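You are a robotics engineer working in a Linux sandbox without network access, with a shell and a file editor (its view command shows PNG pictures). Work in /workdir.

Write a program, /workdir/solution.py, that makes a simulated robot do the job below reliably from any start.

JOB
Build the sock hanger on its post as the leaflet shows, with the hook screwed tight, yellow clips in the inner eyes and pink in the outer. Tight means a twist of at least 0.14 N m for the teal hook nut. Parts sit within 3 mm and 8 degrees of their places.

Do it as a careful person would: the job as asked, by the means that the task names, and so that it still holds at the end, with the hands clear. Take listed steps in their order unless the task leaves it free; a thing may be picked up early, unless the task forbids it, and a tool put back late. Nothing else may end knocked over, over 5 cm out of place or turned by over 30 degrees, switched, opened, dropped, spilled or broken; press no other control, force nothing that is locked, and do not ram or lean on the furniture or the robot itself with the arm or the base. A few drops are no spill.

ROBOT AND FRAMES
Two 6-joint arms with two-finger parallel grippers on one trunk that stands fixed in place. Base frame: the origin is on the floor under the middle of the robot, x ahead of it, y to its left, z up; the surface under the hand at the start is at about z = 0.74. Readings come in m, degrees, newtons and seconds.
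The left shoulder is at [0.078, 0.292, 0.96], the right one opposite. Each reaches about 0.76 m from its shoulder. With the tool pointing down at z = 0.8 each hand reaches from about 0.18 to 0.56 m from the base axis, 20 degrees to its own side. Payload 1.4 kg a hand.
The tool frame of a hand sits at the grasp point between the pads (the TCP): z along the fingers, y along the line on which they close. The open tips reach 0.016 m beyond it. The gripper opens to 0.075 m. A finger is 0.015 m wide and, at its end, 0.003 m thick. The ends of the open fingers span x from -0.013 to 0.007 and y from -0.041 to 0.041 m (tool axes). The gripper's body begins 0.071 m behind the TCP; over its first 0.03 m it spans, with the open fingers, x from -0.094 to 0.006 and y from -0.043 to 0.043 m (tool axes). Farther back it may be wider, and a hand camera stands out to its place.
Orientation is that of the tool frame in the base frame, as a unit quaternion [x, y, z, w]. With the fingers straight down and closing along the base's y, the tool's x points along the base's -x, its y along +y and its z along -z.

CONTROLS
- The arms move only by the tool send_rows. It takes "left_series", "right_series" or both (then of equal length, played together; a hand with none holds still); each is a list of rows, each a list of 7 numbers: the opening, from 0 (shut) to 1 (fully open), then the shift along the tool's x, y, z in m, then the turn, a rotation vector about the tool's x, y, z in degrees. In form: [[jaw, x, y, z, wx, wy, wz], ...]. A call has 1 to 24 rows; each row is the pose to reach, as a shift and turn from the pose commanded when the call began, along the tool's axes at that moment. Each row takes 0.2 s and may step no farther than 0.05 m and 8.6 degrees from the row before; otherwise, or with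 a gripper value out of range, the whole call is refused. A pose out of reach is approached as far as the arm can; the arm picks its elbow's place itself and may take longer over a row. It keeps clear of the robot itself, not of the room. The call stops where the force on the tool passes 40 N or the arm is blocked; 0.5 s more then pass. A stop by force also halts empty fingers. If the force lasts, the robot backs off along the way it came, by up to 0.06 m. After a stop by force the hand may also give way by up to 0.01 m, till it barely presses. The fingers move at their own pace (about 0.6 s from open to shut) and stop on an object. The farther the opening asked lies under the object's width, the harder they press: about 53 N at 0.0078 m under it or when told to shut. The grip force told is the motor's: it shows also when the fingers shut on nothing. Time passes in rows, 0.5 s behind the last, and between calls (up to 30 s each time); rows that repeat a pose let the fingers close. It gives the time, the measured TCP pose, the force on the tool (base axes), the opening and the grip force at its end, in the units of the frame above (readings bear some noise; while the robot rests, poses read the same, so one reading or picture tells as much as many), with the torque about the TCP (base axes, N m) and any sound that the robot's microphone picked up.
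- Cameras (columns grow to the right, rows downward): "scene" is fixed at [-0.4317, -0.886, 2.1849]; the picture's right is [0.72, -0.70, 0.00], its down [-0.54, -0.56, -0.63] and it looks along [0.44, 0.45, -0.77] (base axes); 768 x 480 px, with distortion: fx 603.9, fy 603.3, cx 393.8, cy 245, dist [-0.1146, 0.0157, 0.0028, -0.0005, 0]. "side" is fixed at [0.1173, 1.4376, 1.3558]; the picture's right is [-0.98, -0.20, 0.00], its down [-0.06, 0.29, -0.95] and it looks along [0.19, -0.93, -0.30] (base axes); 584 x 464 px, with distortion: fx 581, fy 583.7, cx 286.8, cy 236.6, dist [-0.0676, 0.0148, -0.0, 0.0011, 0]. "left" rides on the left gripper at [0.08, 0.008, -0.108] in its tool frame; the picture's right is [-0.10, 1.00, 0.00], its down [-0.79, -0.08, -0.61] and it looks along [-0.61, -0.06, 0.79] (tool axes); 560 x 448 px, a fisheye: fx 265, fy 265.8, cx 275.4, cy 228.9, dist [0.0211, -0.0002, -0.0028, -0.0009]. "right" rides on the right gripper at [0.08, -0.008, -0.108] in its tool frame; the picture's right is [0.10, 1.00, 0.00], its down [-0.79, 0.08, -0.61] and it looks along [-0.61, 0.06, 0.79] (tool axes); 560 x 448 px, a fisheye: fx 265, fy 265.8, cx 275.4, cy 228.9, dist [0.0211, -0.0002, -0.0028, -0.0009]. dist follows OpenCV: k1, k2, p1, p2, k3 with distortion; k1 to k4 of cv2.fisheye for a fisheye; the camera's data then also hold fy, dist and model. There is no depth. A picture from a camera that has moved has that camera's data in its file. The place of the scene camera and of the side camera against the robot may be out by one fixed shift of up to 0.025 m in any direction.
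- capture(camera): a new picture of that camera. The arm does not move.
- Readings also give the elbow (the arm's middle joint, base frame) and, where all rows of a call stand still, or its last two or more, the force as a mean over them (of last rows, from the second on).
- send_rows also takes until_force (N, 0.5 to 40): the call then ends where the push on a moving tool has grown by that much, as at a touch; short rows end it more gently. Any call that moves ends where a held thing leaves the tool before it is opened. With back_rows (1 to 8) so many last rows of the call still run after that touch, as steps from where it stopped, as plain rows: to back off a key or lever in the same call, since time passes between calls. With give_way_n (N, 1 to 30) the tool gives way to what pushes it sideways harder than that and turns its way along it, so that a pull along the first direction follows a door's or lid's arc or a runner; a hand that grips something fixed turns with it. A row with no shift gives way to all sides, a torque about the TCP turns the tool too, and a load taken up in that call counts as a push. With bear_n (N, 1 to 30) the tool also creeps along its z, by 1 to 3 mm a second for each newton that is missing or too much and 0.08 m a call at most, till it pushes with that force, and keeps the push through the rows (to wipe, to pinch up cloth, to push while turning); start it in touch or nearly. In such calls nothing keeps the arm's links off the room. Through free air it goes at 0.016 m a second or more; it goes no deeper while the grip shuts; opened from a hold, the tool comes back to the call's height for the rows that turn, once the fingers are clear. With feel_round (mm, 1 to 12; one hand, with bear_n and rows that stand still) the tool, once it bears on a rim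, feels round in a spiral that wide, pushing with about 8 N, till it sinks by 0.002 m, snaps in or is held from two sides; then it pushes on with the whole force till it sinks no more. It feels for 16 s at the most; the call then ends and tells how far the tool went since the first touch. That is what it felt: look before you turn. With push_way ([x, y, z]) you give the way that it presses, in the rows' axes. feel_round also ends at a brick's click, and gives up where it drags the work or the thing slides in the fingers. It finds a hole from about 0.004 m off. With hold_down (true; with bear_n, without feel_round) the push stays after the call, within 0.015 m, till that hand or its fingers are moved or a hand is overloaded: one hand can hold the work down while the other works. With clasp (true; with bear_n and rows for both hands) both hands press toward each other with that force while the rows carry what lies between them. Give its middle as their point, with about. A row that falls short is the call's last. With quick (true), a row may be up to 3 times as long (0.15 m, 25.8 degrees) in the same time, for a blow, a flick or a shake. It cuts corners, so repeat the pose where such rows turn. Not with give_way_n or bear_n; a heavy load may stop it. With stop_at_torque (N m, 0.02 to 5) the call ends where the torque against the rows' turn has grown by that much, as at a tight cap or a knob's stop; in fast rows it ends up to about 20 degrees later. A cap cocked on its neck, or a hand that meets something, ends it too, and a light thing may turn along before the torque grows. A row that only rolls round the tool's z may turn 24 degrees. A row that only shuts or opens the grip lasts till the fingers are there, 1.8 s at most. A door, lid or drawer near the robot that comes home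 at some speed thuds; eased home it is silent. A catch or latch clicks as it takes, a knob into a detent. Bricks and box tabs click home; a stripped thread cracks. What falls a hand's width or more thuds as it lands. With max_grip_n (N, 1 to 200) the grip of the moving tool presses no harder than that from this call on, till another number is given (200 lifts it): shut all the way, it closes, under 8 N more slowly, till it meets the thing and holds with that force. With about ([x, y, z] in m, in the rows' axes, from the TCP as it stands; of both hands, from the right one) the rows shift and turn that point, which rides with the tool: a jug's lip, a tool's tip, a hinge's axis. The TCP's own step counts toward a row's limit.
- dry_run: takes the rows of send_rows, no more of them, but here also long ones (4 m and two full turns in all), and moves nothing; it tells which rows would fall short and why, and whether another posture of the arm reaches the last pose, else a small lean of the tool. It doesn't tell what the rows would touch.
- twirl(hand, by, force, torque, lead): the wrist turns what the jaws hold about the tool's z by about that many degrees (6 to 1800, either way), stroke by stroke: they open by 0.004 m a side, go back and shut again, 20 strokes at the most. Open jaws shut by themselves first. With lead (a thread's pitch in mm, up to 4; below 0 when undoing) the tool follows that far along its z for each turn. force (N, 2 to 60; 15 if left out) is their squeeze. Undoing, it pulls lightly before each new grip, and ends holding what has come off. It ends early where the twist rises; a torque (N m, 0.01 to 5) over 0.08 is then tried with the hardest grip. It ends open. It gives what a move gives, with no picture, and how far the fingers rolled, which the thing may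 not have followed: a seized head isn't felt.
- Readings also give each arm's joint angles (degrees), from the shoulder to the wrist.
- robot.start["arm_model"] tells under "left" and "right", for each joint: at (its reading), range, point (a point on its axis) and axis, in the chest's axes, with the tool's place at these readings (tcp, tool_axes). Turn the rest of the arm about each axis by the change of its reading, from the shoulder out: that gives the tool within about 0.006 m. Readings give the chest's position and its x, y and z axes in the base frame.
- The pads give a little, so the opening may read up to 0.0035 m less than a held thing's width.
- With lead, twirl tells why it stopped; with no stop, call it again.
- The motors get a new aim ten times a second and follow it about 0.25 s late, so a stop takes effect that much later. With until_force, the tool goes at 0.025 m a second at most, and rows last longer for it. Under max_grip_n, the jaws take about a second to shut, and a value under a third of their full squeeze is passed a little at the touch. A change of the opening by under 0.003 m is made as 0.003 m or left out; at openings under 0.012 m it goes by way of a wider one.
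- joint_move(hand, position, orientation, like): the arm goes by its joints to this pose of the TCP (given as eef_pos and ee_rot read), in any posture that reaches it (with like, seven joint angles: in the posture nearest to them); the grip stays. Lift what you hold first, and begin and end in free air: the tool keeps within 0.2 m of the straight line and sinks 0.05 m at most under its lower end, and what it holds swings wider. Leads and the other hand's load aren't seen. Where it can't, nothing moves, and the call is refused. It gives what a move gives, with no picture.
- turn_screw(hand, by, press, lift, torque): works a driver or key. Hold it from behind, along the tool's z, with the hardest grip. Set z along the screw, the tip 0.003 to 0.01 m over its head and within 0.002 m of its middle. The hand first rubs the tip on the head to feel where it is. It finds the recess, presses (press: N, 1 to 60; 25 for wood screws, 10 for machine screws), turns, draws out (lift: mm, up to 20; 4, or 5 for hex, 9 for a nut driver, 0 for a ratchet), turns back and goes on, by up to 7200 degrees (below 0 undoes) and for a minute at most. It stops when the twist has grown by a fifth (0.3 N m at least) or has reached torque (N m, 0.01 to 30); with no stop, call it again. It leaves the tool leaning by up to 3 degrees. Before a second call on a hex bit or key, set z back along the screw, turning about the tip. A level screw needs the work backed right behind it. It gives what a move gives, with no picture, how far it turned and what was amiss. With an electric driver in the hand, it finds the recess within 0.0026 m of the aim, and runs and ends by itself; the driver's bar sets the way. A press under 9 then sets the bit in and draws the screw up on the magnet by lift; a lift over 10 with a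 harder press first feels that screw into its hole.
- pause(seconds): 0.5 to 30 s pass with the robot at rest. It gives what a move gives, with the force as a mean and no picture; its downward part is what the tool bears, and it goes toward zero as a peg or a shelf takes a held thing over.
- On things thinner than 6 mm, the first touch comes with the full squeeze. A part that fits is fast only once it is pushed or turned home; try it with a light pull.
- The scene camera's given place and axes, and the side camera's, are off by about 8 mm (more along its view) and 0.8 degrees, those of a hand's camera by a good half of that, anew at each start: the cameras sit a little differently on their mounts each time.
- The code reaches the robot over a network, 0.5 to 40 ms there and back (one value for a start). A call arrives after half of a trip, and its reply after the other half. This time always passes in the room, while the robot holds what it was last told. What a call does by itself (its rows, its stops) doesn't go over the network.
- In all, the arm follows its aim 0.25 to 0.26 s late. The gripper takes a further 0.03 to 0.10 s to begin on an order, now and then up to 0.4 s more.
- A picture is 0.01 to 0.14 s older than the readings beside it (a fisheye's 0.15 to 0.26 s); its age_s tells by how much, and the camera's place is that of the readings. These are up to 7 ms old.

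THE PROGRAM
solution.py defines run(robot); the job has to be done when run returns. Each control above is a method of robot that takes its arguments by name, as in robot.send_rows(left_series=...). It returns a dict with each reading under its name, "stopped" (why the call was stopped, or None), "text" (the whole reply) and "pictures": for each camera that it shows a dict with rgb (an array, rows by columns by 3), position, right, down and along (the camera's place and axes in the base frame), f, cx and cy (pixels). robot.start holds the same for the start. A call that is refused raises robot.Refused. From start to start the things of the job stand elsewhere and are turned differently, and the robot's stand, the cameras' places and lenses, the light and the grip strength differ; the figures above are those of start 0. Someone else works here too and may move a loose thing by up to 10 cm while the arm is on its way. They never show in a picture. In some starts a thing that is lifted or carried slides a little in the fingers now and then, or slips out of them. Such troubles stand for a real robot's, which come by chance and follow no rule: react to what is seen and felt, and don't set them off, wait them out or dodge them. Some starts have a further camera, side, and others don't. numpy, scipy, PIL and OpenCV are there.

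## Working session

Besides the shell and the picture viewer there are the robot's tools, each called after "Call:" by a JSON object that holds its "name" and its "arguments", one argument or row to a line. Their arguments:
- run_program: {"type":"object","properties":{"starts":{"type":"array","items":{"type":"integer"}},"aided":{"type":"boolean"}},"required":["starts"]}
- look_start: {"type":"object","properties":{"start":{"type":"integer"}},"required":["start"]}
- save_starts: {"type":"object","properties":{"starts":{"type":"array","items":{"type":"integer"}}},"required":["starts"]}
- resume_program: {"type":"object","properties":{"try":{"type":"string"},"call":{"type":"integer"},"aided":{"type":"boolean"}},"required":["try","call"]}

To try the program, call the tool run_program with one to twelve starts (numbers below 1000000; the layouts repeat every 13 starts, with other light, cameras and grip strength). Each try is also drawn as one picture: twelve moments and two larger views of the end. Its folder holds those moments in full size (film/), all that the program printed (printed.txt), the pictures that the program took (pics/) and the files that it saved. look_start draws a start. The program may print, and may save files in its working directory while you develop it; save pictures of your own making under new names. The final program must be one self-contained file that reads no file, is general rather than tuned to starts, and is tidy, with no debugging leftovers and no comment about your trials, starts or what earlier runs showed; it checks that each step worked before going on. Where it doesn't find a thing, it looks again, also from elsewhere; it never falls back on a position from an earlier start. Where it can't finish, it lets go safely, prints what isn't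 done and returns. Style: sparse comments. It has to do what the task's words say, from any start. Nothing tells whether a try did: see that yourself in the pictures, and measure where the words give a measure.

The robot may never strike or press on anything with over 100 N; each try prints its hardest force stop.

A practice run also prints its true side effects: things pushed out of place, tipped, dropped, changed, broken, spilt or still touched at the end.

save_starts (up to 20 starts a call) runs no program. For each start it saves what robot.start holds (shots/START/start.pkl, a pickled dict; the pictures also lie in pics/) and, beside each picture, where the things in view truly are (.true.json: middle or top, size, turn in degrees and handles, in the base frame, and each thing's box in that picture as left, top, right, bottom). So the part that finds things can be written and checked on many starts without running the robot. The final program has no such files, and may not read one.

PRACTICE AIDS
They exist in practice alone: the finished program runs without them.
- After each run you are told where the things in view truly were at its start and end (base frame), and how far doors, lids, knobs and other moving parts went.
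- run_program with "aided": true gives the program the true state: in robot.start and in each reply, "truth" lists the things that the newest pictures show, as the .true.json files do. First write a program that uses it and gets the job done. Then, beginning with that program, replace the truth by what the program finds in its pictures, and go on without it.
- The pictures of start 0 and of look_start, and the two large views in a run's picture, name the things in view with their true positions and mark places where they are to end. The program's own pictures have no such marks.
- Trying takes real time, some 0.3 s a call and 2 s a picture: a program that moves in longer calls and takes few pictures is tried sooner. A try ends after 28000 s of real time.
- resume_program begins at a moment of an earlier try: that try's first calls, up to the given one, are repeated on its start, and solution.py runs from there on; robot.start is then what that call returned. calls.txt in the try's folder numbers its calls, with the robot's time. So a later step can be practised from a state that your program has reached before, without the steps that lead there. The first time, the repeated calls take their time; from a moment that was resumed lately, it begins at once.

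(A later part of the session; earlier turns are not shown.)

```bash
cd /workdir; cat src/f_world.py src/dbg.py
```

```text
from e_arm import *


# ---------------------------------------------------------------- where things are

def floor_spots(xs, ys):
    """Points of the fixed things, as seen from far above, and their colours."""
    eye = 10 * EZ
    rays = unit(np.array([(x, y, MAT_TOP) for x in xs for y in ys]) * MM - eye)
    depth, colour, _ = Scene(FIXED).cast(eye, rays)
    return eye + rays * np.where(colour == ROOM, -(eye[2] - TABLE_TOP * MM) / rays[:, 2], depth)[:, None], colour


def find_mount(views):
    """The camera's pose on the hand, from the outline of the fingers at several openings."""
    def trace(pose, span):
        for view in views:
            view.pose = pose
        return [Outline(view, Scene(gripper_items(np.eye(4), view.width)), [0, 1], span) for view in views]

    return align(trace, views[0].mount, spread(3.5, 0.25), -1, spans=(30, 6, 3, 3))


def rough_camera(view, cover, rng):
    """The camera pose from which floor, table and mat lie as the picture shows them."""
    spots, colour = floor_spots(np.arange(-295, 180, 30), np.arange(-570, 571, 30))
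    expected = [np.select([colour == WOOD, colour == ROOM], [1, floor], mat) for floor, mat in ((0, 0.4), (0.3, 0))]
    images = [np.clip(view.rgb @ np.float32([1, 1, -2]), 0, 110), view.rgb[..., 0]]
    shown = (view.render([])[0] > 0.3).astype(np.float32)

    def score(poses, blur):
        pixels = view.pixels(apply(inv(poses), spots))
        weight = view.sample(pixels, shown) * view.inside(pixels) + 1e-6
        total = 0
        for image, model in zip(images, expected):
            pair = [view.sample(pixels, cv2.GaussianBlur(image, (0, 0), blur)), model + 0 * weight]
            pair = [v - np.average(v, axis=1, weights=weight)[:, None] for v in pair]
            sums = [(weight * pair[i] * pair[j]).sum(1) for i, j in ((0, 1), (0, 0), (1, 1))]
            total = total + sums[0] / np.sqrt(sums[1] * sums[2] + 1e-9)
        return total * weight.mean(1) ** 0.3

    poses = nudged(view.pose, rng.multivariate_normal(np.zeros(6), cover, 3000))
    return anneal(score, poses, [(25, 2, 6), (15, 1.5, 5), (10, 1, 4), (6, 0.7, 3), (4, 0.4, 2)], rng, tries=600)[0][0]


LEVEL, FREE = np.array([1, 1, 0, 0, 0, 1]), np.ones(6)


def doubt(kind, pose, shift, turn):
    """Covariance of a part's pose; a round one may have any turn about its own axis."""
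    own = np.r_[0, 0, 0, pose[:3, 2]] * 35 * DEG * kind.round
    return spread(shift, turn) + np.outer(own, own)


def apart(kind, first, second):
    """How far two poses of a part differ, at the worst of its points."""
    points = kind.core[:6] * ([0, 0, 1] if kind.round else [1, 0, 0] if kind is ARM else 1)
    points = points + ARM_THICK / 2 * MM * EZ * (kind is ARM)
    return np.linalg.norm(apply(first - second, points), axis=-1).max(-1)


class Part:
    def __init__(self, kind, pose, cover):
        self.kind, self.pose, self.cover = kind, pose, cover

    @property
    def item(self):
        return self.kind.shape, self.pose

    @property
    def face_up(self):
        return max(self.pose @ self.kind.symmetries, key=lambda pose: pose[2, 2])

    @property
    def centre(self):
        return apply(self.pose, self.kind.centre)


class Evidence:
    """The pixels of a colour in one picture that no known thing accounts for."""

    def __init__(self, world, view, colour, without):
        self.view = view
        depth, painted, _ = view.render(world.items(without))
        rows, columns = np.nonzero(view.mask(colour))
        shown = np.zeros(depth.shape, np.uint8)
        shown[rows, columns] = 1
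        foreign = (painted == ROOM) | (depth == 0) | (cv2.dilate(np.uint8(painted == colour), np.ones((7, 7))) > 0)
        foreign[rows, columns] |= world.from_leaflet(view.on_level(np.column_stack([columns, rows]), TABLE_TOP * MM)) < -8 * MM
        self.spare = cv2.morphologyEx(shown * ~foreign, cv2.MORPH_OPEN, np.ones((2, 2)))
        self.outside = cv2.distanceTransform(1 - self.spare, cv2.DIST_L2, 3)
        unclear = np.where(shown, foreign, view.possible(colour))
        self.depth = np.float32(np.where(unclear, 0, np.minimum(depth, 9)))

    def score(self, points, blur):
        view = self.view
        pixels = view.project(points)
        value = np.maximum(1 - view.sample(pixels, self.outside) / blur, -1)
        seen = np.linalg.norm(points - view.pose[:3, 3], axis=-1) < view.sample(pixels, self.depth) + 4 * MM
        return np.where(seen & view.inside(pixels), value, 0).mean(1)

    def tally(self, kind, pose):
        """Of the pixels that the part would cover: how many show its colour, and how many clearly don't."""
        view = self.view
        corners = view.project(apply(pose, kind.skin))
        low, high = np.maximum(corners.min(0), 0).astype(int), np.minimum(corners.max(0) + 1, self.depth.shape[::-1]).astype(int)
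        x, y = (a.ravel() for a in np.meshgrid(np.arange(low[0], high[0]), np.arange(low[1], high[1])))
        depth, colour, _ = Scene([(kind.shape, pose)]).cast(view.pose[:3, 3], view.rays(np.column_stack([x, y])))
        outside = self.outside[y, x][(depth < self.depth[y, x] + 2 * MM) & (colour == kind.colour)]
        return np.array([(outside == 0).sum(), (outside > 1.5).sum()])

    def guesses(self, kind, count, tumbled, rng):
        """Poses that put some point of the part on a spare pixel."""
        pixels = np.argwhere(self.spare)[:, ::-1]
        if len(pixels) < 10:
            return np.zeros((0, 4, 4))
        poses = spin(EZ, rng.uniform(0, 2 * math.pi, count)) @ kind.rests[rng.integers(len(kind.rests), size=count)]
        floor = rng.choice([TABLE_TOP, MAT_TOP, MAT_TOP, RAIL_TOP if kind is ARM else MAT_TOP], count)
        if tumbled:
            poses[::2, :3, :3] = Rotation.random(len(poses[::2]), rng).as_matrix()
            floor = TABLE_TOP + 100 * rng.random(count) ** 2
        anchors = np.einsum("nij,nj->ni", poses[:, :3, :3], kind.core[rng.integers(len(kind.core), size=count)])
        heights = floor * MM + poses[:, 2, 3] + anchors[:, 2]
        poses[:, :3, 3] = self.view.on_level(pixels[rng.integers(len(pixels), size=count)], heights[:, None]) - anchors
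        return poses


class World:
    """The parts that were found, and how far back the table is known to be bare, in the board's frame."""

    BACK = np.stack(np.meshgrid(np.arange(175, 300, 5), np.arange(-500, 501, 20), TABLE_TOP), -1)[:, :, 0] * MM

    def __init__(self):
        self.parts, self.rng = [], np.random.default_rng(0)
        self.bare = np.zeros(self.BACK.shape[:2], bool)
        self.foot = self.BACK[:, 0, 0]

    def of(self, kind):
        return [part for part in self.parts if part.kind is kind]

    def missing(self, kind):
        return kind.count - len(self.of(kind))

    def items(self, without=None):
        return FIXED + [part.item for part in self.parts if part is not without]

    def scene(self, view, first=(), without=None):
        return Scene(list(first) + self.items(without) + gripper_items(view.tool, view.width))

    def note_table(self, view):
        pixels = view.project(self.BACK)
        plain = cv2.erode(np.float32(view.mask(WOOD) | view.mask(TEAL)), np.ones((2, 2)))
        self.bare |= view.inside(pixels) & (view.sample(pixels, plain) > 0.4)
        clear = np.cumprod(self.bare, axis=1).sum(1)
        self.foot = self.BACK[0, 0, 0] + 5 * MM * minimum_filter1d(clear, 5)

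    def from_leaflet(self, points):
        """Distance from the leaflet, which leans back from where the bare table ends."""
        return np.interp(points[..., 1], self.BACK[:, 0, 1], self.foot) + 0.3 * (points[..., 2] - TABLE_TOP * MM) - points[..., 0]

    def distance(self, points, without=None, far=15 * MM):
        """Signed distance of points from all things, up to a limit."""
        flat = points.reshape(-1, 3)
        result = np.minimum(self.from_leaflet(flat), far)
        for shape, T in self.items(without):
            corners = apply(T, list(itertools.product(*zip(shape.low, shape.high))))
            near = within(flat, corners.min(0) - far, corners.max(0) + far)
            result[near] = np.minimum(result[near], shape.distance(apply(inv(T), flat[near]), far))
        return result.reshape(points.shape[:-1])

    def place_camera(self, view, prior, cover, held=None, **options):
        """Fits the camera's pose to the outline of the board and the hub."""
        hold = held and inv(view.pose) @ held.pose

        def trace(pose, span):
            view.pose = pose
            if held:
                held.pose = pose @ hold
            return [Outline(view, self.scene(view), [0, 1], span)]

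        return align(trace, prior, cover, -1, **options)

    def fit(self, kind, views, prior, cover, without=None, **options):
        """Fits a part's pose to its outline."""
        def trace(pose, span):
            return [Outline(view, self.scene(view, [(kind.shape, pose)], without), [0], span, 300) for view in views]

        return align(trace, prior, cover, **options)

    def absence(self, kind, views, pose, without):
        """The share of a part's visible surface at which the pictures clearly show something else."""
        wrong, total = 0, 10
        for view in views:
            pixels = view.project(apply(pose, np.concatenate([kind.core, (kind.core + kind.core[::-1]) / 2, kind.skin])))
            pixels = pixels[view.inside(pixels)]
            _, colour, owner = self.scene(view, [(kind.shape, pose)], without).cast(view.pose[:3, 3], view.rays(pixels))
            x, y = pixels[(owner == 0) & (colour == kind.colour)].round().astype(int).T
            possible = cv2.dilate(np.uint8(view.possible(kind.colour)), np.ones((5, 5)))
            wrong, total = wrong + (possible[y, x] == 0).sum(), total + len(x)
        return wrong / total

    def search(self, kind, views, without=None):
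        """The best fit of one more part of this kind to pictures from several sides, or None."""
        evidence = [Evidence(self, view, kind.colour, without) for view in views]

        def score(poses, blur):
            points = apply(poses, kind.core)
            sunk = np.maximum(TABLE_TOP * MM - points[..., 2].min(1), 0) / (15 * MM)
            return sum(e.score(points, blur) - sunk for e in evidence) - 9 * ~on_table(poses[:, :3, 3])

        def trials():
            seats = np.concatenate([kind.stows, PLACES[kind]])
            yield from ((pose, 1.5, 1.5, 1.15) for pose in seats[score(seats, 3) > 0.15])
            for freedom, shift, turn, favour in ((LEVEL, (3, 3, 0.8), (2, 2, 6), 1.0), (FREE, 3, 6, 0.85)):
                poses = np.concatenate([e.guesses(kind, 5000 // len(views), freedom is FREE, self.rng) for e in evidence])
                poses = poses[np.argsort(-score(poses, 5))[:400]] if len(poses) else poses
                for _ in range(3):
                    if len(poses):
                        near = apart(kind, poses, poses[0]) < 25 * MM
                        found, values = anneal(score, poses[near], [(6, 10, 5), (4, 7, 3), (2.5, 4, 2), (1.5, 3, 1.5), (1, 1, 1)],
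                                               self.rng, 20, 300, freedom)
                        poses = poses[~near]
                        twins = [found[0]] + ([found[0] @ LOOKALIKES[kind]] if kind in LOOKALIKES else [])
                        yield from ((pose, shift, turn, favour) for pose in twins if values[0] > 0.2)

        best, most = None, 0
        for pose, shift, turn, favour in trials():
            fit = self.fit(kind, views, pose, doubt(kind, pose, shift, turn), without, spans=(9, 6, 3))
            shown, missing = sum(e.tally(kind, fit.pose) for e in evidence)
            if favour > 1 and fit.share > 0.75 and fit.count > 50 and shown > 100 + 20 * missing and apart(kind, pose, fit.pose) < 3 * MM:
                return fit
            room = self.distance(apply(fit.pose, kind.skin), without).min()
            value = (shown - 2 * missing) * favour * math.sqrt(fit.share) * (1 if favour > 1 or abs(room) < 3 * MM else 0.7)
            if value > most and shown > 100 and fit.share > 0.5 and fit.count > 25:
                best, most = fit, value
        return best


def on_table(points):
    return (points[:, 0] > -0.24) & (points[:, 0] < 0.3) & (abs(points[:, 1]) < 0.53)


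def on_board(points, margin):
    return (abs(points[..., 0] + 0.02) < 0.15 + margin) & (abs(points[..., 1]) < 0.41 + margin)
from a_geom import *
import pickle,time,copy,os
np.set_printoptions(precision=1,suppress=True,linewidth=200)
U=np.r_[[MM]*3,[DEG]*3]
KEPT=[];T0=time.time();CLOCK=[None]
def log(*a):
    if a[0]=='MISHAP': STATE['mishaps']=STATE.get('mishaps',0)+1
    with open('log.txt','a') as f: print('%4d'%(time.time()-T0),CLOCK[0]() if CLOCK[0] else '',*a,file=f)
def show(T): return '%s z%s x%s'%((T[:3,3]/MM).round(1),np.array2string(T[:3,2],precision=2),np.array2string(T[:3,0],precision=2))
def desc(T): return 'at %s tilt %.0f head %.0f'%((T[:3,3]/MM).round(),math.acos(min(1,-T[2,2]))/DEG,math.atan2(-T[0,1],T[1,1])/DEG)
def keep(v,W):
    v=copy.copy(v);v.parts=[(p.kind.name,p.pose) for p in W.parts];v.rgb=v.rgb.astype(np.uint8);os.makedirs('views',exist_ok=True);KEPT.append(0);pickle.dump(v,open('views/%03d.pkl'%(len(KEPT)-1),'wb'))

STATE=dict(truth=None,calls=0)
def truth(part):
    tr=STATE['truth']
    if not tr: return
    hub=STATE.get('hub')
    if hub is None: return
    sh=part.kind.shape;mine=apply(part.pose,(sh.low+sh.high)/2)
    c=[(apply(spin(EZ,-STATE.get('yaw',0)*DEG),np.array(t['centre'])-[hub[0],hub[1],0]),t) for t in tr if part.kind.name.split()[-1] in t['name'] and (part.kind.name.split()[0] in t['name'])]
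    if c:
        p,t=min(c,key=lambda x:np.linalg.norm(x[0]-mine));log('   TRUTH',p/MM,'yaw',t.get('yaw'),'tilt',t.get('tilt'),'mine-true',(mine-p)/MM)
class Enough(Exception): pass
class Proxy:
    def __init__(s,robot): s.robot=robot;s.start=robot.start;s.Refused=robot.Refused;s.t=robot.start.get('t',0);CLOCK[0]=lambda:'c%d t%.0f'%(STATE['calls'],s.t);STATE['truth']=robot.start.get('truth')
    def __getattr__(s,name):
        def f(**kw):
            r=getattr(s.robot,name)(**kw);STATE['calls']+=1;s.t=r.get('t',s.t);STATE['truth']=r.get('truth',STATE['truth'])
            for t in STATE['truth'] or ():
                if t['name']=='brown work board': STATE['yaw']=t['yaw']+90
                if t['name']=='hanger hub':
                    was=STATE.setdefault('hub0',t['centre']);STATE['hub']=t['centre']
                    if math.dist(was,t['centre'])>.0015: log('BOARD MOVED',(np.array(t['centre'])-was)/MM,STATE.get('yaw'));STATE['hub0']=t['centre']
            if s.t>STATE.get('limit',1e9) or STATE.get('mishaps',0)>STATE.get('most',99): raise Enough()
            if name!='capture':
                with open('replies.txt','a') as o: print('---',STATE['calls'],name,{k:v for k,v in kw.items() if 'series' not in k},'\n',r.get('text'),file=o)
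                if r.get('stopped'): log('STOPPED',r['stopped'])
                if r.get('sound') or r.get('heard'): log('SOUND',r.get('sound') or r.get('heard'))
            return r
        return f
def checkpoint(w):
    import c_models as c,io
    class P(pickle.Pickler):
        def persistent_id(s,o):
            if isinstance(o,c.Kind): return o.name
            if isinstance(o,Proxy): return 'robot'
            if isinstance(o,dict) and 'pictures' in o: return 'reply'
    os.makedirs('cp',exist_ok=True)
    with open('cp/%d.pkl'%STATE['calls'],'wb') as f: P(f).dump((w,STATE['calls'],STATE.get('hub')))
    log('CHECKPOINT',STATE['calls'])
def restore(file,robot):
    import c_models as c
    class P(pickle.Unpickler):
        def persistent_load(s,n): return robot if n=='robot' else (robot and robot.start) if n=='reply' else next(k for k in c.KINDS if k.name==n)
    w,STATE['calls'],STATE['hub']=P(open(file,'rb')).load();return w
def record(*a):
    with open('moves.pkl','ab') as f: pickle.dump((STATE['calls'],)+a,f)
```

```bash
cd /workdir; cat src/g_plan.py
```

```text
from f_world import *


# ---------------------------------------------------------------- planning

BACK = placed(0, 0, -30)


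def surface(shape, count, keep=lambda points: points[:, 0] < 9):
    cloud = np.random.default_rng(0).uniform(shape.low, shape.high, (150000, 3))
    cloud = np.concatenate([shape.edges[:, 0], cloud[abs(shape.distance(cloud) + 0.4 * MM) < 0.4 * MM][:4000]])
    return thinned(cloud[keep(cloud)], count)


def hand_points():
    """Rows of a point on the hand, the side of the finger that it rides on, and the room that it needs."""
    camera = Shape([box(BLACK, (-20, 20), (-28, 28), (-36, 4), placed(80, 0, -108) @ spin(EY, -37 * DEG)),
                    box(BLACK, (10, 80), (-25, 25), (-150, -112))])
    body = Shape([box(BLACK, (-94, 7), (-43, 43), (-110, -71)), box(BLACK, (-90, 7), (-22, 22), (-71, -55)),
                  box(BLACK, (-84, 0), (-42, 42), (-270, -110))])
    groups = [(surface(camera, 70), 0, 7), (surface(body, 200, lambda p: p[:, 2] > -0.112), 0, 2),
              (surface(body, 50, lambda p: p[:, 2] < -0.112), 0, 10)]
    for side, finger in FINGERS.items():
        groups += [(surface(finger, 60, lambda p: p[:, 2] > -0.01), side, 0),
                   (surface(finger, 100, lambda p: p[:, 2] < -0.01), side, 1)]
    return np.array([[*point, side, room * MM] for points, side, room in groups for point in points])


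HAND = hand_points()
TIPS = HAND[HAND[:, 2] > 11 * MM]
HAND_CORNERS = HAND[np.unique((HAND[:, :3] @ Rotation.random(300, 0).as_matrix()[:, 0].T).argmax(0))]


def hand_cloud(width, points=HAND):
    return points[:, :3] + np.asarray(width)[..., None, None] / 2 * points[:, 3:4] * EY


class Grasps:
    """Ways to hold a kind of part: the tool's pose in the part's frame, the width there, and a cost."""

    DEPTHS = [(0, 2, 0.0), (1, 7, 0.2), (2, 10, 0.7), (3, 12.5, 1.5)]
    SPARES = [(14, 0), (7, 1)]

    def __init__(self, kind, pinches):
        rows = []
        for pinch, width, cost, swings in pinches:
            pinch = pinch @ spin(EY, math.pi - np.radians(swings))
            for x, z, shallow in self.DEPTHS[:3 if width > 20 and kind is not DISC else 4]:
                rows += [(pose, width * MM, (width + spare) * MM, cost + shallow + tight) for pose in pinch @ placed(-x, 0, -z)
                         for spare, tight in self.SPARES[:2 if kind in CLIPS else 1]]
        poses, widths, openings, costs = map(np.array, zip(*rows))
        fits = np.ones(len(poses), bool)
        for back, width, least in ((0, widths, -1.6), (0, openings, 1.5), (15, openings, 1.5), (30, openings, 1.5)):
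            points = apply(poses @ placed(0, 0, -back), hand_cloud(width))
            fits &= kind.shape.distance(points.reshape(-1, 3)).reshape(len(poses), -1).min(1) > least * MM
        self.poses, self.widths, self.openings, self.costs = poses[fits], widths[fits], openings[fits], costs[fits]


ABOVE, AROUND, SIDES = np.arange(-60, 61, 10), np.arange(-180, 180, 10), np.r_[-140:-39:20, 40:141:20]
PINCHES = {
    ARM: [(placed(x, 0, 5, turn), 14, cost, ABOVE) for turn in (0, math.pi) for x, cost in ((22, 0.2), (28, 0), (80, 1), (86, 1))],
    DISC: [(placed(0, 0, z), 57, cost, ABOVE) for z, cost in ((4, 0), (6, 1))],
    NUT: [(placed(0, 0, 9) @ turn, 27.6, 0.5, AROUND) for turn in turns(24)]
    + [(placed(0, 0, RING_HEIGHT + RING - 4) @ turn, 7, 0, ABOVE) for turn in turns(2)]
    + [(placed(0, 0, RING_HEIGHT, math.pi / 2) @ turn, 46.8, 2, AROUND) for turn in turns(2)]
    + [(placed(0, 0, RING_HEIGHT, math.pi / 2) @ spin(EX, angle * DEG) @ placed(0, RING, 0) @ turn, 8, 3, SIDES)
       for angle in range(-30, 181, 30) for turn in turns(2)],
    **{kind: [(placed(0, 0, z, math.pi / 2), width, cost, AROUND) for z, width, cost in ((7, 21.2, 0), (-27, 11, 2), (-47, 10, 3))]
       for kind in CLIPS}}
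GRASPS = {kind: Grasps(kind, pinches) for kind, pinches in PINCHES.items()}
LAST_RESORTS = {
    ARM: [(placed(x, 0, 5) @ spin(EX, turn), width, 1) for x in (0, 10, 40, 70, 98)
          for turn, width in ((0, 14), (math.pi / 2, 10), (math.pi, 14), (-math.pi / 2, 10))]
    + [(placed(x, 0, 5) @ turn, 26, 2) for x in (INNER_EYE, OUTER_EYE) for turn in turns(2)],
    DISC: [(placed(18, 0, 4) @ spin(EX, turn), 8, 2) for turn in (math.pi / 2, -math.pi / 2)],
    NUT: [],
    **{kind: [(placed(0, 0, z), 13.5 + z / 12, 1) for z in range(-56, -15, 4)]
       + [(placed(0, 0, z), width, 0.5) for z, width in ((-6, 16.4), (3, 21.2), (10, 21.2))] for kind in CLIPS}}


class Station:
    """A place for a part: its poses that come to the same, the way out, and the heights at which it has to go in."""

    def __init__(self, kind, pose, slide=np.zeros(3), cost=0.0, any_turn=False, entries=(), host=None):
        self.offset, self.cost, self.entries, self.host = pose, cost, entries, host
        pose = self.pose
        upright = abs(pose[2, 2]) > 0.6
        if kind.round and not upright:
            level = frame(pose[:3, 3], along(pose[:3, 2], np.cross(EZ, pose[:3, 2])))
            self.poses = level @ kind.symmetries[[0, 1, 11, 12, 13, 23]]
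        else:
            self.poses = pose @ (turns(24) if any_turn else kind.symmetries)
        self.slide = slide
        self.rise = slide + (72 if kind in CLIPS and upright else 28) * MM * EZ

    @property
    def pose(self):
        return self.host.face_up @ self.offset if self.host else self.offset


def stance_cost(arm, tools):
    """Low for a hand that points down with its joints well inside their limits."""
    joints = arm.calibration.rough_joints(tools)
    room, stretch = slack(joints) / DEG, np.maximum(50 - joints[..., 2] / DEG, 0)
    return np.where(room > 2, (np.maximum(14 - room, 0) / 10) ** 2 + (stretch / 18) ** 2 + 2 * (1 + tools[..., 2, 2]), np.inf)


def room_cost(room):
    return np.where(room > 0.6 * MM, 1.5 * (np.maximum(6 - room / MM, 0) / 5) ** 2, np.inf)


def spurned_cost(arm, tools, spurned):
    """Steers away from grasps that have failed."""
    return sum(3 * ((abs(tools - tool)[:, :3, :3].max((1, 2)) < 0.3) & (np.linalg.norm((tools - tool)[:, :3, 3], axis=1) < 15 * MM))
               for other, tool in spurned if other is arm)


Step = namedtuple("Step", "arm tool hold width opening way_out target cost")


class Planner:
    STEP_COST = 5

    def __init__(self, world, arms):
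        self.world, self.arms, self.spurned = world, arms, []

    def room(self, tools, width, without=None, far=8 * MM, points=HAND):
        distances = self.world.distance(apply(tools, hand_cloud(width, points)), without, far + 10 * MM)
        return np.minimum((distances - points[:, 4]).min(-1), far)

    def part_room(self, part, poses, far=15 * MM):
        return self.world.distance(apply(poses, part.kind.skin), part, far).min(-1)

    def exits(self, part):
        """Straight up if that is free; otherwise slides out from under what covers the part."""
        kind = part.kind
        straight = Station(kind, part.pose)
        least = min(self.part_room(part, part.pose), 0) - 0.7 * MM

        def free(station):
            way = np.concatenate([np.linspace(0 * EZ, station.slide, 8), np.linspace(station.slide, station.slide + 84 * MM * EZ, 13)])
            room = self.part_room(part, shifted(part.pose, way))
            return room.min() > least and room[-10:].min() > 3 * MM

        if apart(kind, np.concatenate([kind.stows, PLACES[kind]]), part.pose).min() < 8 * MM or free(straight):
            return [straight]
        found = []
        for way in turns(16)[:, :3, 0]:
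            slides = (Station(kind, part.pose, (length * way + 2 * EZ) * MM, length / 40) for length in range(15, 110, 15))
            found += itertools.islice(filter(free, slides), 1)
        return found or [straight]

    def vacant(self, part, poses):
        rivals = CLIPS if part.kind in CLIPS else [part.kind]
        others = np.array([p.centre for p in self.world.parts if p is not part and p.kind in rivals] + [np.zeros(3)])
        return [i for i, pose in enumerate(poses) if np.linalg.norm(others - apply(pose, part.kind.centre), axis=1).min() > 22 * MM]

    def stows(self, part):
        """Free places in the racks, on the rails and on the pegs; those near a part that lies loose cost more."""
        kind = part.kind
        entries = {ARM: (), DISC: (8,), NUT: (11,)}.get(kind, ENTRIES[kind])
        lying = np.array([p.centre for p in self.world.parts if p is not part and p.centre[2] < 0.775] + [np.zeros(3)])
        poses = kind.stows[self.vacant(part, kind.stows)]
        crowding = np.exp(-(np.linalg.norm(poses[:, None, :3, 3] - lying, axis=-1) / 0.09) ** 2).sum(1) * (kind in CLIPS)
        return [Station(kind, pose, cost=4 * cost, any_turn=kind is NUT, entries=entries) for pose, cost in zip(poses, crowding)
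                if kind is not ARM or self.part_room(part, shifted(pose, 4 * MM * EZ)) > 3 * MM]

    def rests(self, part):
        """Free spots on the mat."""
        kind = part.kind
        lying = kind.rests[:1] if kind.round else kind.rests
        lying = (turns(1 if kind is DISC else 12)[:, None] @ lying).reshape(-1, 4, 4)
        lying = shifted(lying, -apply(lying, kind.centre[None])[:, 0] * [1, 1, 0])
        poses = np.concatenate([placed(x, y, MAT_TOP) @ lying for x in range(-125, 90, 50) for y in range(-140, 380, 65)])
        skin = apply(poses, kind.skin[:70])
        on_mat = on_board(skin, -5 * MM).all(1)
        poses, skin = poses[on_mat], skin[on_mat]
        skin[..., 2] = np.maximum(skin[..., 2], (MAT_TOP + 9) * MM)
        free = np.ones(len(poses), bool)
        for lift in np.arange(0, 76, 15) * MM:
            free &= self.world.distance(skin + lift * EZ, part, 10 * MM).min(1) > 8 * MM
        return [Station(kind, pose, cost=0.5) for pose in poses[free]]

    def visit_room(self, part, tools, widths, openings, slides, rises):
        """Room round the open hand as it comes in, and round the shut one on the part's way out."""
        stages = [(tools @ placed(0, 0, -back), openings) for back in (0, 15, 30)]
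        stages += [(shifted(tools, slides + (rises - slides) * share), widths) for share in np.arange(7) / 6]
        stages += [(shifted(tools, slides * share), widths) for share in np.arange(5) / 5 if np.any(slides)]
        room = np.full(len(tools), np.inf)
        for poses, width in stages:
            left = room > -2 * MM
            room[left] = np.minimum(room[left], self.room(poses[left], (width + 0 * left)[left], part))
        return room

    def visit_cost(self, arm, tools, rises):
        return (stance_cost(arm, tools) + stance_cost(arm, shifted(tools, rises))
                + stance_cost(arm, tools @ BACK)) / 3

    def first_step(self, part, goals):
        """The first move of the cheapest chain of grasps that brings a part to one of the goals, or None."""
        exits = self.exits(part)
        step = self.cheapest(part, exits, goals, [])
        if step is None or step.cost > 2.4 * self.STEP_COST:
            stops = [s for s in self.stows(part) + self.rests(part) if apart(part.kind, s.pose, part.pose) > 10 * MM]
            step = self.cheapest(part, exits, goals, stops) or step
        return step

    def cheapest(self, part, exits, goals, stops):
        """Shortest path over visits (a station, a hand and a grasp); only promising ones are checked for room."""
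        grasps, stations = GRASPS[part.kind], exits + goals + stops
        count = len(grasps.poses)
        visits = []
        for s, station in enumerate(stations):
            rows = (station.poses[:, None, 2:3] @ grasps.poses)[:, :, 0]
            heights = np.einsum("vgi,gpi->vgp", rows[..., :3], hand_cloud(grasps.openings, HAND_CORNERS))
            floor = (MAT_TOP if station.pose[2, 3] > 0.757 or s >= len(exits) else TABLE_TOP) * MM
            room = (heights - HAND_CORNERS[:, 4]).min(-1) + rows[..., 3] - floor
            v, g = np.nonzero((room > 0.6 * MM) & (rows[..., 2] < 0.1))
            tools, room = station.poses[v] @ grasps.poses[g], room[v, g]
            if station.pose[2, 2] > 0.6:
                room[tools[:, 2, 3] < station.pose[2, 3]] = 0
            if station.entries or s < len(exits):
                for width in (grasps.widths[g], grasps.openings[g]):
                    left = room > 0.6 * MM
                    room[left] = np.minimum(room[left], self.room(tools[left], width[left], part, 6 * MM, TIPS))
            visits.append([column[room > 0.6 * MM] for column in (np.full(len(g), s), g, tools, room)])
        place, grasp, tools, room = map(np.concatenate, zip(*visits))
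        slides, rises, extra = (np.array([getattr(s, name) for s in stations])[place] for name in ("slide", "rise", "cost"))
        base = np.array([self.visit_cost(arm, tools, rises) + extra + spurned_cost(arm, tools, self.spurned) for arm in self.arms])
        hand, visit = np.nonzero(np.isfinite(base))
        base, grip, at = base[hand, visit], hand * count + grasp[visit], place[visit]
        grip_cost = np.tile(grasps.costs, 2) + self.STEP_COST
        checked = np.zeros(len(room), bool)

        def least(index, values, size):
            result = np.full(size, np.inf)
            np.minimum.at(result, index, values)
            return result

        def spread_from(first, last, cost):
            resting_cost = np.full(len(stations), np.inf)
            for _ in range(3):
                resting_cost[first:last] = 0
                holding_cost = least(grip, resting_cost[at] + cost, 2 * count)
                resting_cost = least(at, (holding_cost + grip_cost)[grip] + cost, len(stations))
            resting_cost[first:last] = 0
            return resting_cost, holding_cost

        def through(cost):
            come, come_held = spread_from(0, len(exits), cost)
            go, go_held = spread_from(len(exits), len(exits) + len(goals), cost)
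            cost = cost + grip_cost[grip]
            return cost + come[at] + go_held[grip], cost + come_held[grip] + go[at], go

        for _ in range(60):
            cost = base + room_cost(room[visit])
            total = np.minimum(*through(cost)[:2])
            known = np.where(checked[visit], cost, np.inf)
            picks, _, go = through(known)
            picks = np.where(at < len(exits), picks, np.inf)
            if picks.min(initial=np.inf) <= total.min(initial=np.inf) + 0.3:
                break
            total[checked[visit]] = np.inf
            batch = np.argsort(total)[:120]
            batch = np.unique(visit[batch[np.isfinite(total[batch])]])
            room[batch] = self.visit_room(part, tools[batch], grasps.widths[grasp[batch]], grasps.openings[grasp[batch]],
                                          slides[batch], rises[batch])
            checked[batch] = True
        if not np.isfinite(picks).any():
            return None
        pick = picks.argmin()
        put = np.where((grip == grip[pick]) & (at >= len(exits)), known + go[at], np.inf).argmin()
        g, source = grasp[visit[pick]], stations[at[pick]]
        way_out = [np.r_[shift, 0, 0, 0] for shift in (source.slide, source.rise) if shift.any()]
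        return Step(self.arms[hand[pick]], tools[visit[pick]], inv(grasps.poses[g]), grasps.widths[g], grasps.openings[g],
                    way_out, stations[at[put]], picks[pick])

    def odd_pinches(self, part, count=200000):
        """Random pinches from above, more or less askew: hands, tool poses, holds once the part has swivelled, widths, costs."""
        kind, rng = part.kind, self.world.rng
        columns = list(zip(*PINCHES[kind] + LAST_RESORTS[kind]))
        choice = rng.integers(len(columns[0]), size=count)
        pinches, widths, costs = (np.array(column)[choice] for column in columns)
        angles = rng.uniform(0, 2 * math.pi, (2, count))
        pads = part.pose @ spin(EZ, angles[0] * kind.round) @ pinches @ spin(EY, angles[1])
        keep = (pads[:, 2, 2] < -0.25) & (abs(pads[:, 2, 1]) < 0.55)
        pads, widths, costs = pads[keep], widths[keep] * MM, costs[keep]
        skews = rng.uniform(-1, 1, len(pads)) * rng.choice([15, 40, 65], len(pads)) * DEG
        swivels = frame(pads[:, :3, 3]) @ spin(EZ, skews) @ frame(-pads[:, :3, 3])
        floor = np.where(on_board(pads[:, :3, 3], 10 * MM), MAT_TOP, TABLE_TOP) * MM
        tips = swivels @ pads
        tips[:, 2, 3] = np.maximum(tips[:, 2, 3], floor + 4.5 * MM)
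        tips = tips @ placed(-1.5, 0, -16)
        heights = apply(tips, hand_cloud(widths / np.cos(skews) + 10 * MM, HAND_CORNERS))[..., 2] - HAND_CORNERS[:, 4]
        depths = np.minimum((heights.min(1) - floor - 0.3 * MM) / -tips[:, 2, 2], 12 * MM)
        tools = tips @ frame(np.outer(depths, EZ))
        costs = costs + (skews / (15 * DEG)) ** 2 + (pads[:, 2, 1] / 0.3) ** 2 + (np.maximum(7 - depths / MM, 0) / 3) ** 2
        costs = np.array([costs + stance_cost(arm, tools) + spurned_cost(arm, tools, self.spurned) for arm in self.arms])
        order = np.argsort(costs.min(0))
        order = order[(np.isfinite(costs).any(0) & (depths > 1.5 * MM))[order]]
        return [column[order] for column in (costs.argmin(0), tools, inv(tools) @ swivels @ part.pose, widths, costs.min(0))]

    def odd_steps(self, part):
        """Steps that only bring a part out into the open, for where no proper grasp fits."""
        hands, tools, holds, widths, costs = self.odd_pinches(part)
        for batch in np.array_split(np.arange(len(tools)), 1 + len(tools) // 1000):
            x, y, z = np.moveaxis(apply(inv(tools[batch]) @ part.pose, part.kind.shape.edges[::2, 0]) / MM, -1, 0)
            between = (z < 18) & (x < 9) & (x > np.interp(-z, -FINGER[:, 0], FINGER[:, 1]) - 2)
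            low, high = np.where(between, y, 0).min(1) * MM, np.where(between, y, 0).max(1) * MM
            tools[batch] = tools[batch] @ frame(np.outer((low + high) / 2, EY))
            play = self.world.rng.uniform(4, 14, len(batch)) * MM
            openings = high - low + play
            room = np.where(openings < OPENING, play / 2, 0)
            for back, points in ((3, HAND[::7]), (3, HAND), (12, HAND), (21, HAND), (30, HAND)):
                left = room > 0.8 * MM
                room[left] = np.minimum(room[left], self.room(tools[batch[left]] @ placed(0, 0, -back), openings[left], part, points=points))
            totals = costs[batch] + 2 * room_cost(room)
            for k in np.argsort(totals)[:min(5, np.isfinite(totals).sum())]:
                i, arm = batch[k], self.arms[hands[batch[k]]]
                way_out, cost = self.way_out(arm, part, tools[i], holds[i], widths[i])
                if np.isfinite(cost + stance_cost(arm, tools[i] @ BACK)):
                    yield Step(arm, tools[i], holds[i], widths[i], openings[k], way_out, None, totals[k] + cost)

    def odd_step(self, part):
        steps = itertools.chain.from_iterable(self.odd_steps(part) for _ in range(10))
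        return min(itertools.islice(steps, 8), key=lambda step: step.cost, default=None)

    def way_out(self, arm, part, tool, hold, width, count=150):
        """Steps of the tool that lift a part a little, draw it aside and raise it; and their cost."""
        rng = self.world.rng
        lift = np.outer(rng.uniform(4, 25, count) * MM, np.r_[EZ, 0, 0, 0])
        aside = np.c_[rng.normal(0, 45 * MM, (count, 2)), np.zeros(count), rng.normal(0, 12 * DEG, (count, 3)) * (rng.random((count, 1)) < 0.6)]
        aside *= rng.random((count, 1))
        corners = np.stack([lift, lift + aside, lift + aside + np.r_[70 * MM * EZ, 0, 0, 0]], axis=1)
        shares = np.array([np.interp(np.r_[0:2.01:0.2], range(3), row) for row in np.eye(3)]).T
        tools = nudged(tool, (shares @ corners).reshape(-1, 6)).reshape(count, -1, 4, 4)
        cost = stance_cost(arm, tools).mean(1) + np.linalg.norm(aside * [25, 25, 0, 3, 3, 2], axis=1)
        start = min(self.part_room(part, tool @ hold), 0)
        left = np.nonzero(np.isfinite(cost))[0]
        rooms = np.full((2, count), np.inf)
        for k in (8, 10, 6, 7, 9, 5, 3, 1, 4, 2, 0):
            rooms[0, left] = np.minimum(rooms[0, left], self.part_room(part, tools[left, k] @ hold) - (start - 2 * MM) * (k < 6))
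            left = left[rooms[0, left] > 0.6 * MM]
            rooms[1, left] = np.minimum(rooms[1, left], self.room(tools[left, k], width, part))
            left = left[rooms[1, left] > 0.6 * MM]
        cost += room_cost(rooms).sum(0) - start / (2 * MM)
        return list(corners[cost.argmin()]), cost.min()

    def landing(self, arm, count=20000):
        """A tool pose that lays the held part on a free spot of the mat, as flat as the hold allows; or None."""
        part, rng = arm.held, self.world.rng
        tools = tool_pose(rng.uniform([-0.14, -0.17, 0], [0.1, 0.38, 0], (count, 3)), rng.uniform(-2.4, 2.4, count),
                          rng.uniform(-0.6, 1.3, count), rng.normal(0, 0.25, count))
        skin = apply(tools @ arm.hold, part.kind.skin[:80])
        hand = apply(tools, hand_cloud(arm.opening, HAND_CORNERS))[..., 2] - HAND_CORNERS[:, 4]
        rise = (MAT_TOP + 1.5) * MM - np.minimum(skin[..., 2].min(1), hand.min(1))
        tools[:, 2, 3] += rise
        poses = tools @ arm.hold
        centres = apply(poses, part.kind.centre[None])[:, 0]
        outward = unit((centres - arm.calibration.shoulder[:3, 3]) * [1, 1, 0])
        cost = self.visit_cost(arm, tools, 40 * MM * EZ) + centres[:, 2] / (2 * MM) + (poses[:, :3, 2] * outward).sum(1)
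        cost += np.linalg.norm(centres - part.centre, axis=1) / 0.15
        cost[~on_board(skin, -10 * MM).all(1)] = np.inf
        best = np.argsort(cost)[:min(400, np.isfinite(cost).sum())]
        flat = skin[best, :30] * [1, 1, 0]
        near = [self.world.distance(flat + (MAT_TOP + height) * MM * EZ, part, height * MM).min(1) / MM for height in (10, 45)]
        cost = cost[best] + np.where(near[0] > 8, (45 - near[1]) / 8, np.inf)
        best, cost = best[np.argsort(cost)[:40]], np.sort(cost)[:40]
        cost += room_cost(self.visit_room(part, tools[best], arm.width, arm.opening, np.zeros(3), 40 * MM * EZ))
        return tools[best[cost.argmin()]] if np.isfinite(cost).any() else None

    def best_pose(self, arm, station):
        """Of a station's poses, the one that suits the way the part is held; None if none does."""
        part = arm.held
        poses = station.pose @ turns(72) if part.kind.round else station.poses
        tools = poses @ inv(arm.hold)
        cost = self.visit_cost(arm, tools, station.rise)
        best = np.argsort(cost)[:min(40, np.isfinite(cost).sum())]
        if not len(best):
            return None
        tools = shifted(tools[best], 2 * MM * EZ)
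        cost = cost[best] + room_cost(self.visit_room(part, tools, arm.width, arm.opening, station.slide, station.rise) + MM)
        return poses[best[cost.argmin()]] if np.isfinite(cost.min()) else None

    def path_room(self, arm, joints):
        tools = arm.calibration.tool(arm.q, arm.way) @ inv(forward(arm.hand, arm.q + arm.calibration.state[6:12]))
        tools = tools @ forward(arm.hand, joints + arm.calibration.state[6:12])
        room = self.room(tools, arm.width, arm.held, 14 * MM)
        return np.minimum(room, self.part_room(arm.held, tools @ arm.hold)) if arm.held else room

    def route(self, arm, goal):
        """Corners of a path among the joints that keeps the hand and its load clear, or None."""
        rng, ends = self.world.rng, np.array([arm.q, goal])
        rooms, spots = self.path_room(arm, ends), forward(arm.hand, ends)[:, :3, 3]

        def moved(q, shift):
            return np.clip(inverse(arm.hand, shifted(forward(arm.hand, q), np.asarray(shift) * MM)), *(LIMITS + [DEG, -DEG]).T)

        def clear(corners):
            joints = np.concatenate([np.linspace(a, b, 2 + int(np.linalg.norm((b - a) * [0.5, 0.5, 0.4, 0.25, 0.2, 0.1]) / (8 * MM)))
                                     for a, b in zip(corners, corners[1:])])
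            gone = np.linalg.norm(forward(arm.hand, joints)[:, None, :3, 3] - spots, axis=-1)
            need = np.minimum((rooms - 1.5 * MM + gone * margin / 60).min(1), margin * MM)
            return all((self.path_room(arm, joints[i::3]) > need[i::3]).all() for i in range(min(3, len(joints))))

        def climbs(q):
            ways = [[q, moved(q, height * EZ)] for height in (25, 50, 80, 120)]
            for aside in rng.normal([0, 0, 10], [35, 35, 10], (tries, 3)):
                ways.append([q, moved(q, aside), moved(q, aside + rng.normal([-10, 0, 100], 25))])
            return [[q]] + list(itertools.islice(filter(clear, ways), 7))

        for margin, tries in ((12, 0), (12, 40), (5, 100)):
            if clear(ends):
                return [goal]
            paths = [first + last[::-1] for first, last in itertools.product(climbs(arm.q), climbs(goal))]
            for path in sorted(paths, key=lambda path: np.linalg.norm(np.diff(path, axis=0), axis=1).sum()):
                if clear(path):
                    return path[1:]
        return None

    def lowered(self, arm):
        """The tool's pose straight below, where the hand or its load is about to touch."""
        tools = shifted(arm.tool, np.outer(np.arange(0, -200, -2) * MM, EZ))
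        room = np.minimum(self.room(tools, arm.opening, arm.held), self.part_room(arm.held, tools @ arm.hold))
        return tools[np.argmax(room < min(room[0] - 0.5 * MM, MM))]

    def viewpoint(self, arms, points, before, lowest, reach=0.22):
        """An arm and its joints for a clear view of the points, from another side than the views before."""
        rng, middle, count = self.world.rng, points.mean(0), 1500
        options = []
        for arm in arms:
            tools = tool_pose(np.zeros(3), rng.uniform(-2, 2, count), rng.uniform(-0.4, 0.9, count), rng.normal(0, 0.3, count))
            cameras = tools @ arm.mount
            sight = cameras[:, :3, :3] @ unit(np.array([0, -0.3, 1]))
            distance = reach * rng.uniform(0.85, 1.7, count)
            eyes = middle - sight * distance[:, None]
            tools[:, :3, 3] = eyes - cameras[:, :3, 3]
            cost = stance_cost(arm, tools) + 3 * distance / reach + 8 * np.maximum(sight[:, 2] + 0.7, 0)
            cost[tools[:, 2, 3] < lowest] = np.inf
            for view in before:
                cost += 6 * np.exp((sight @ unit(middle - view.pose[:3, 3]) - 1) / 0.08)
            best = np.argsort(cost)[:min(50, np.isfinite(cost).sum())]
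            scene = Scene(self.world.items())
            for i in best[self.room(tools[best], OPENING, far=25 * MM) > 20 * MM] if len(best) else ():
                seen = scene.cast(eyes[i], unit(points - eyes[i]))[0] > np.linalg.norm(points - eyes[i], axis=1) - 3 * MM
                options.append((cost[i] - 5 * seen.mean(), arm, tools[i]))
        _, arm, tool = min(options, key=lambda option: option[0], default=(0, None, None))
        return arm, arm and arm.calibration.joints(tool, arm.way)
```

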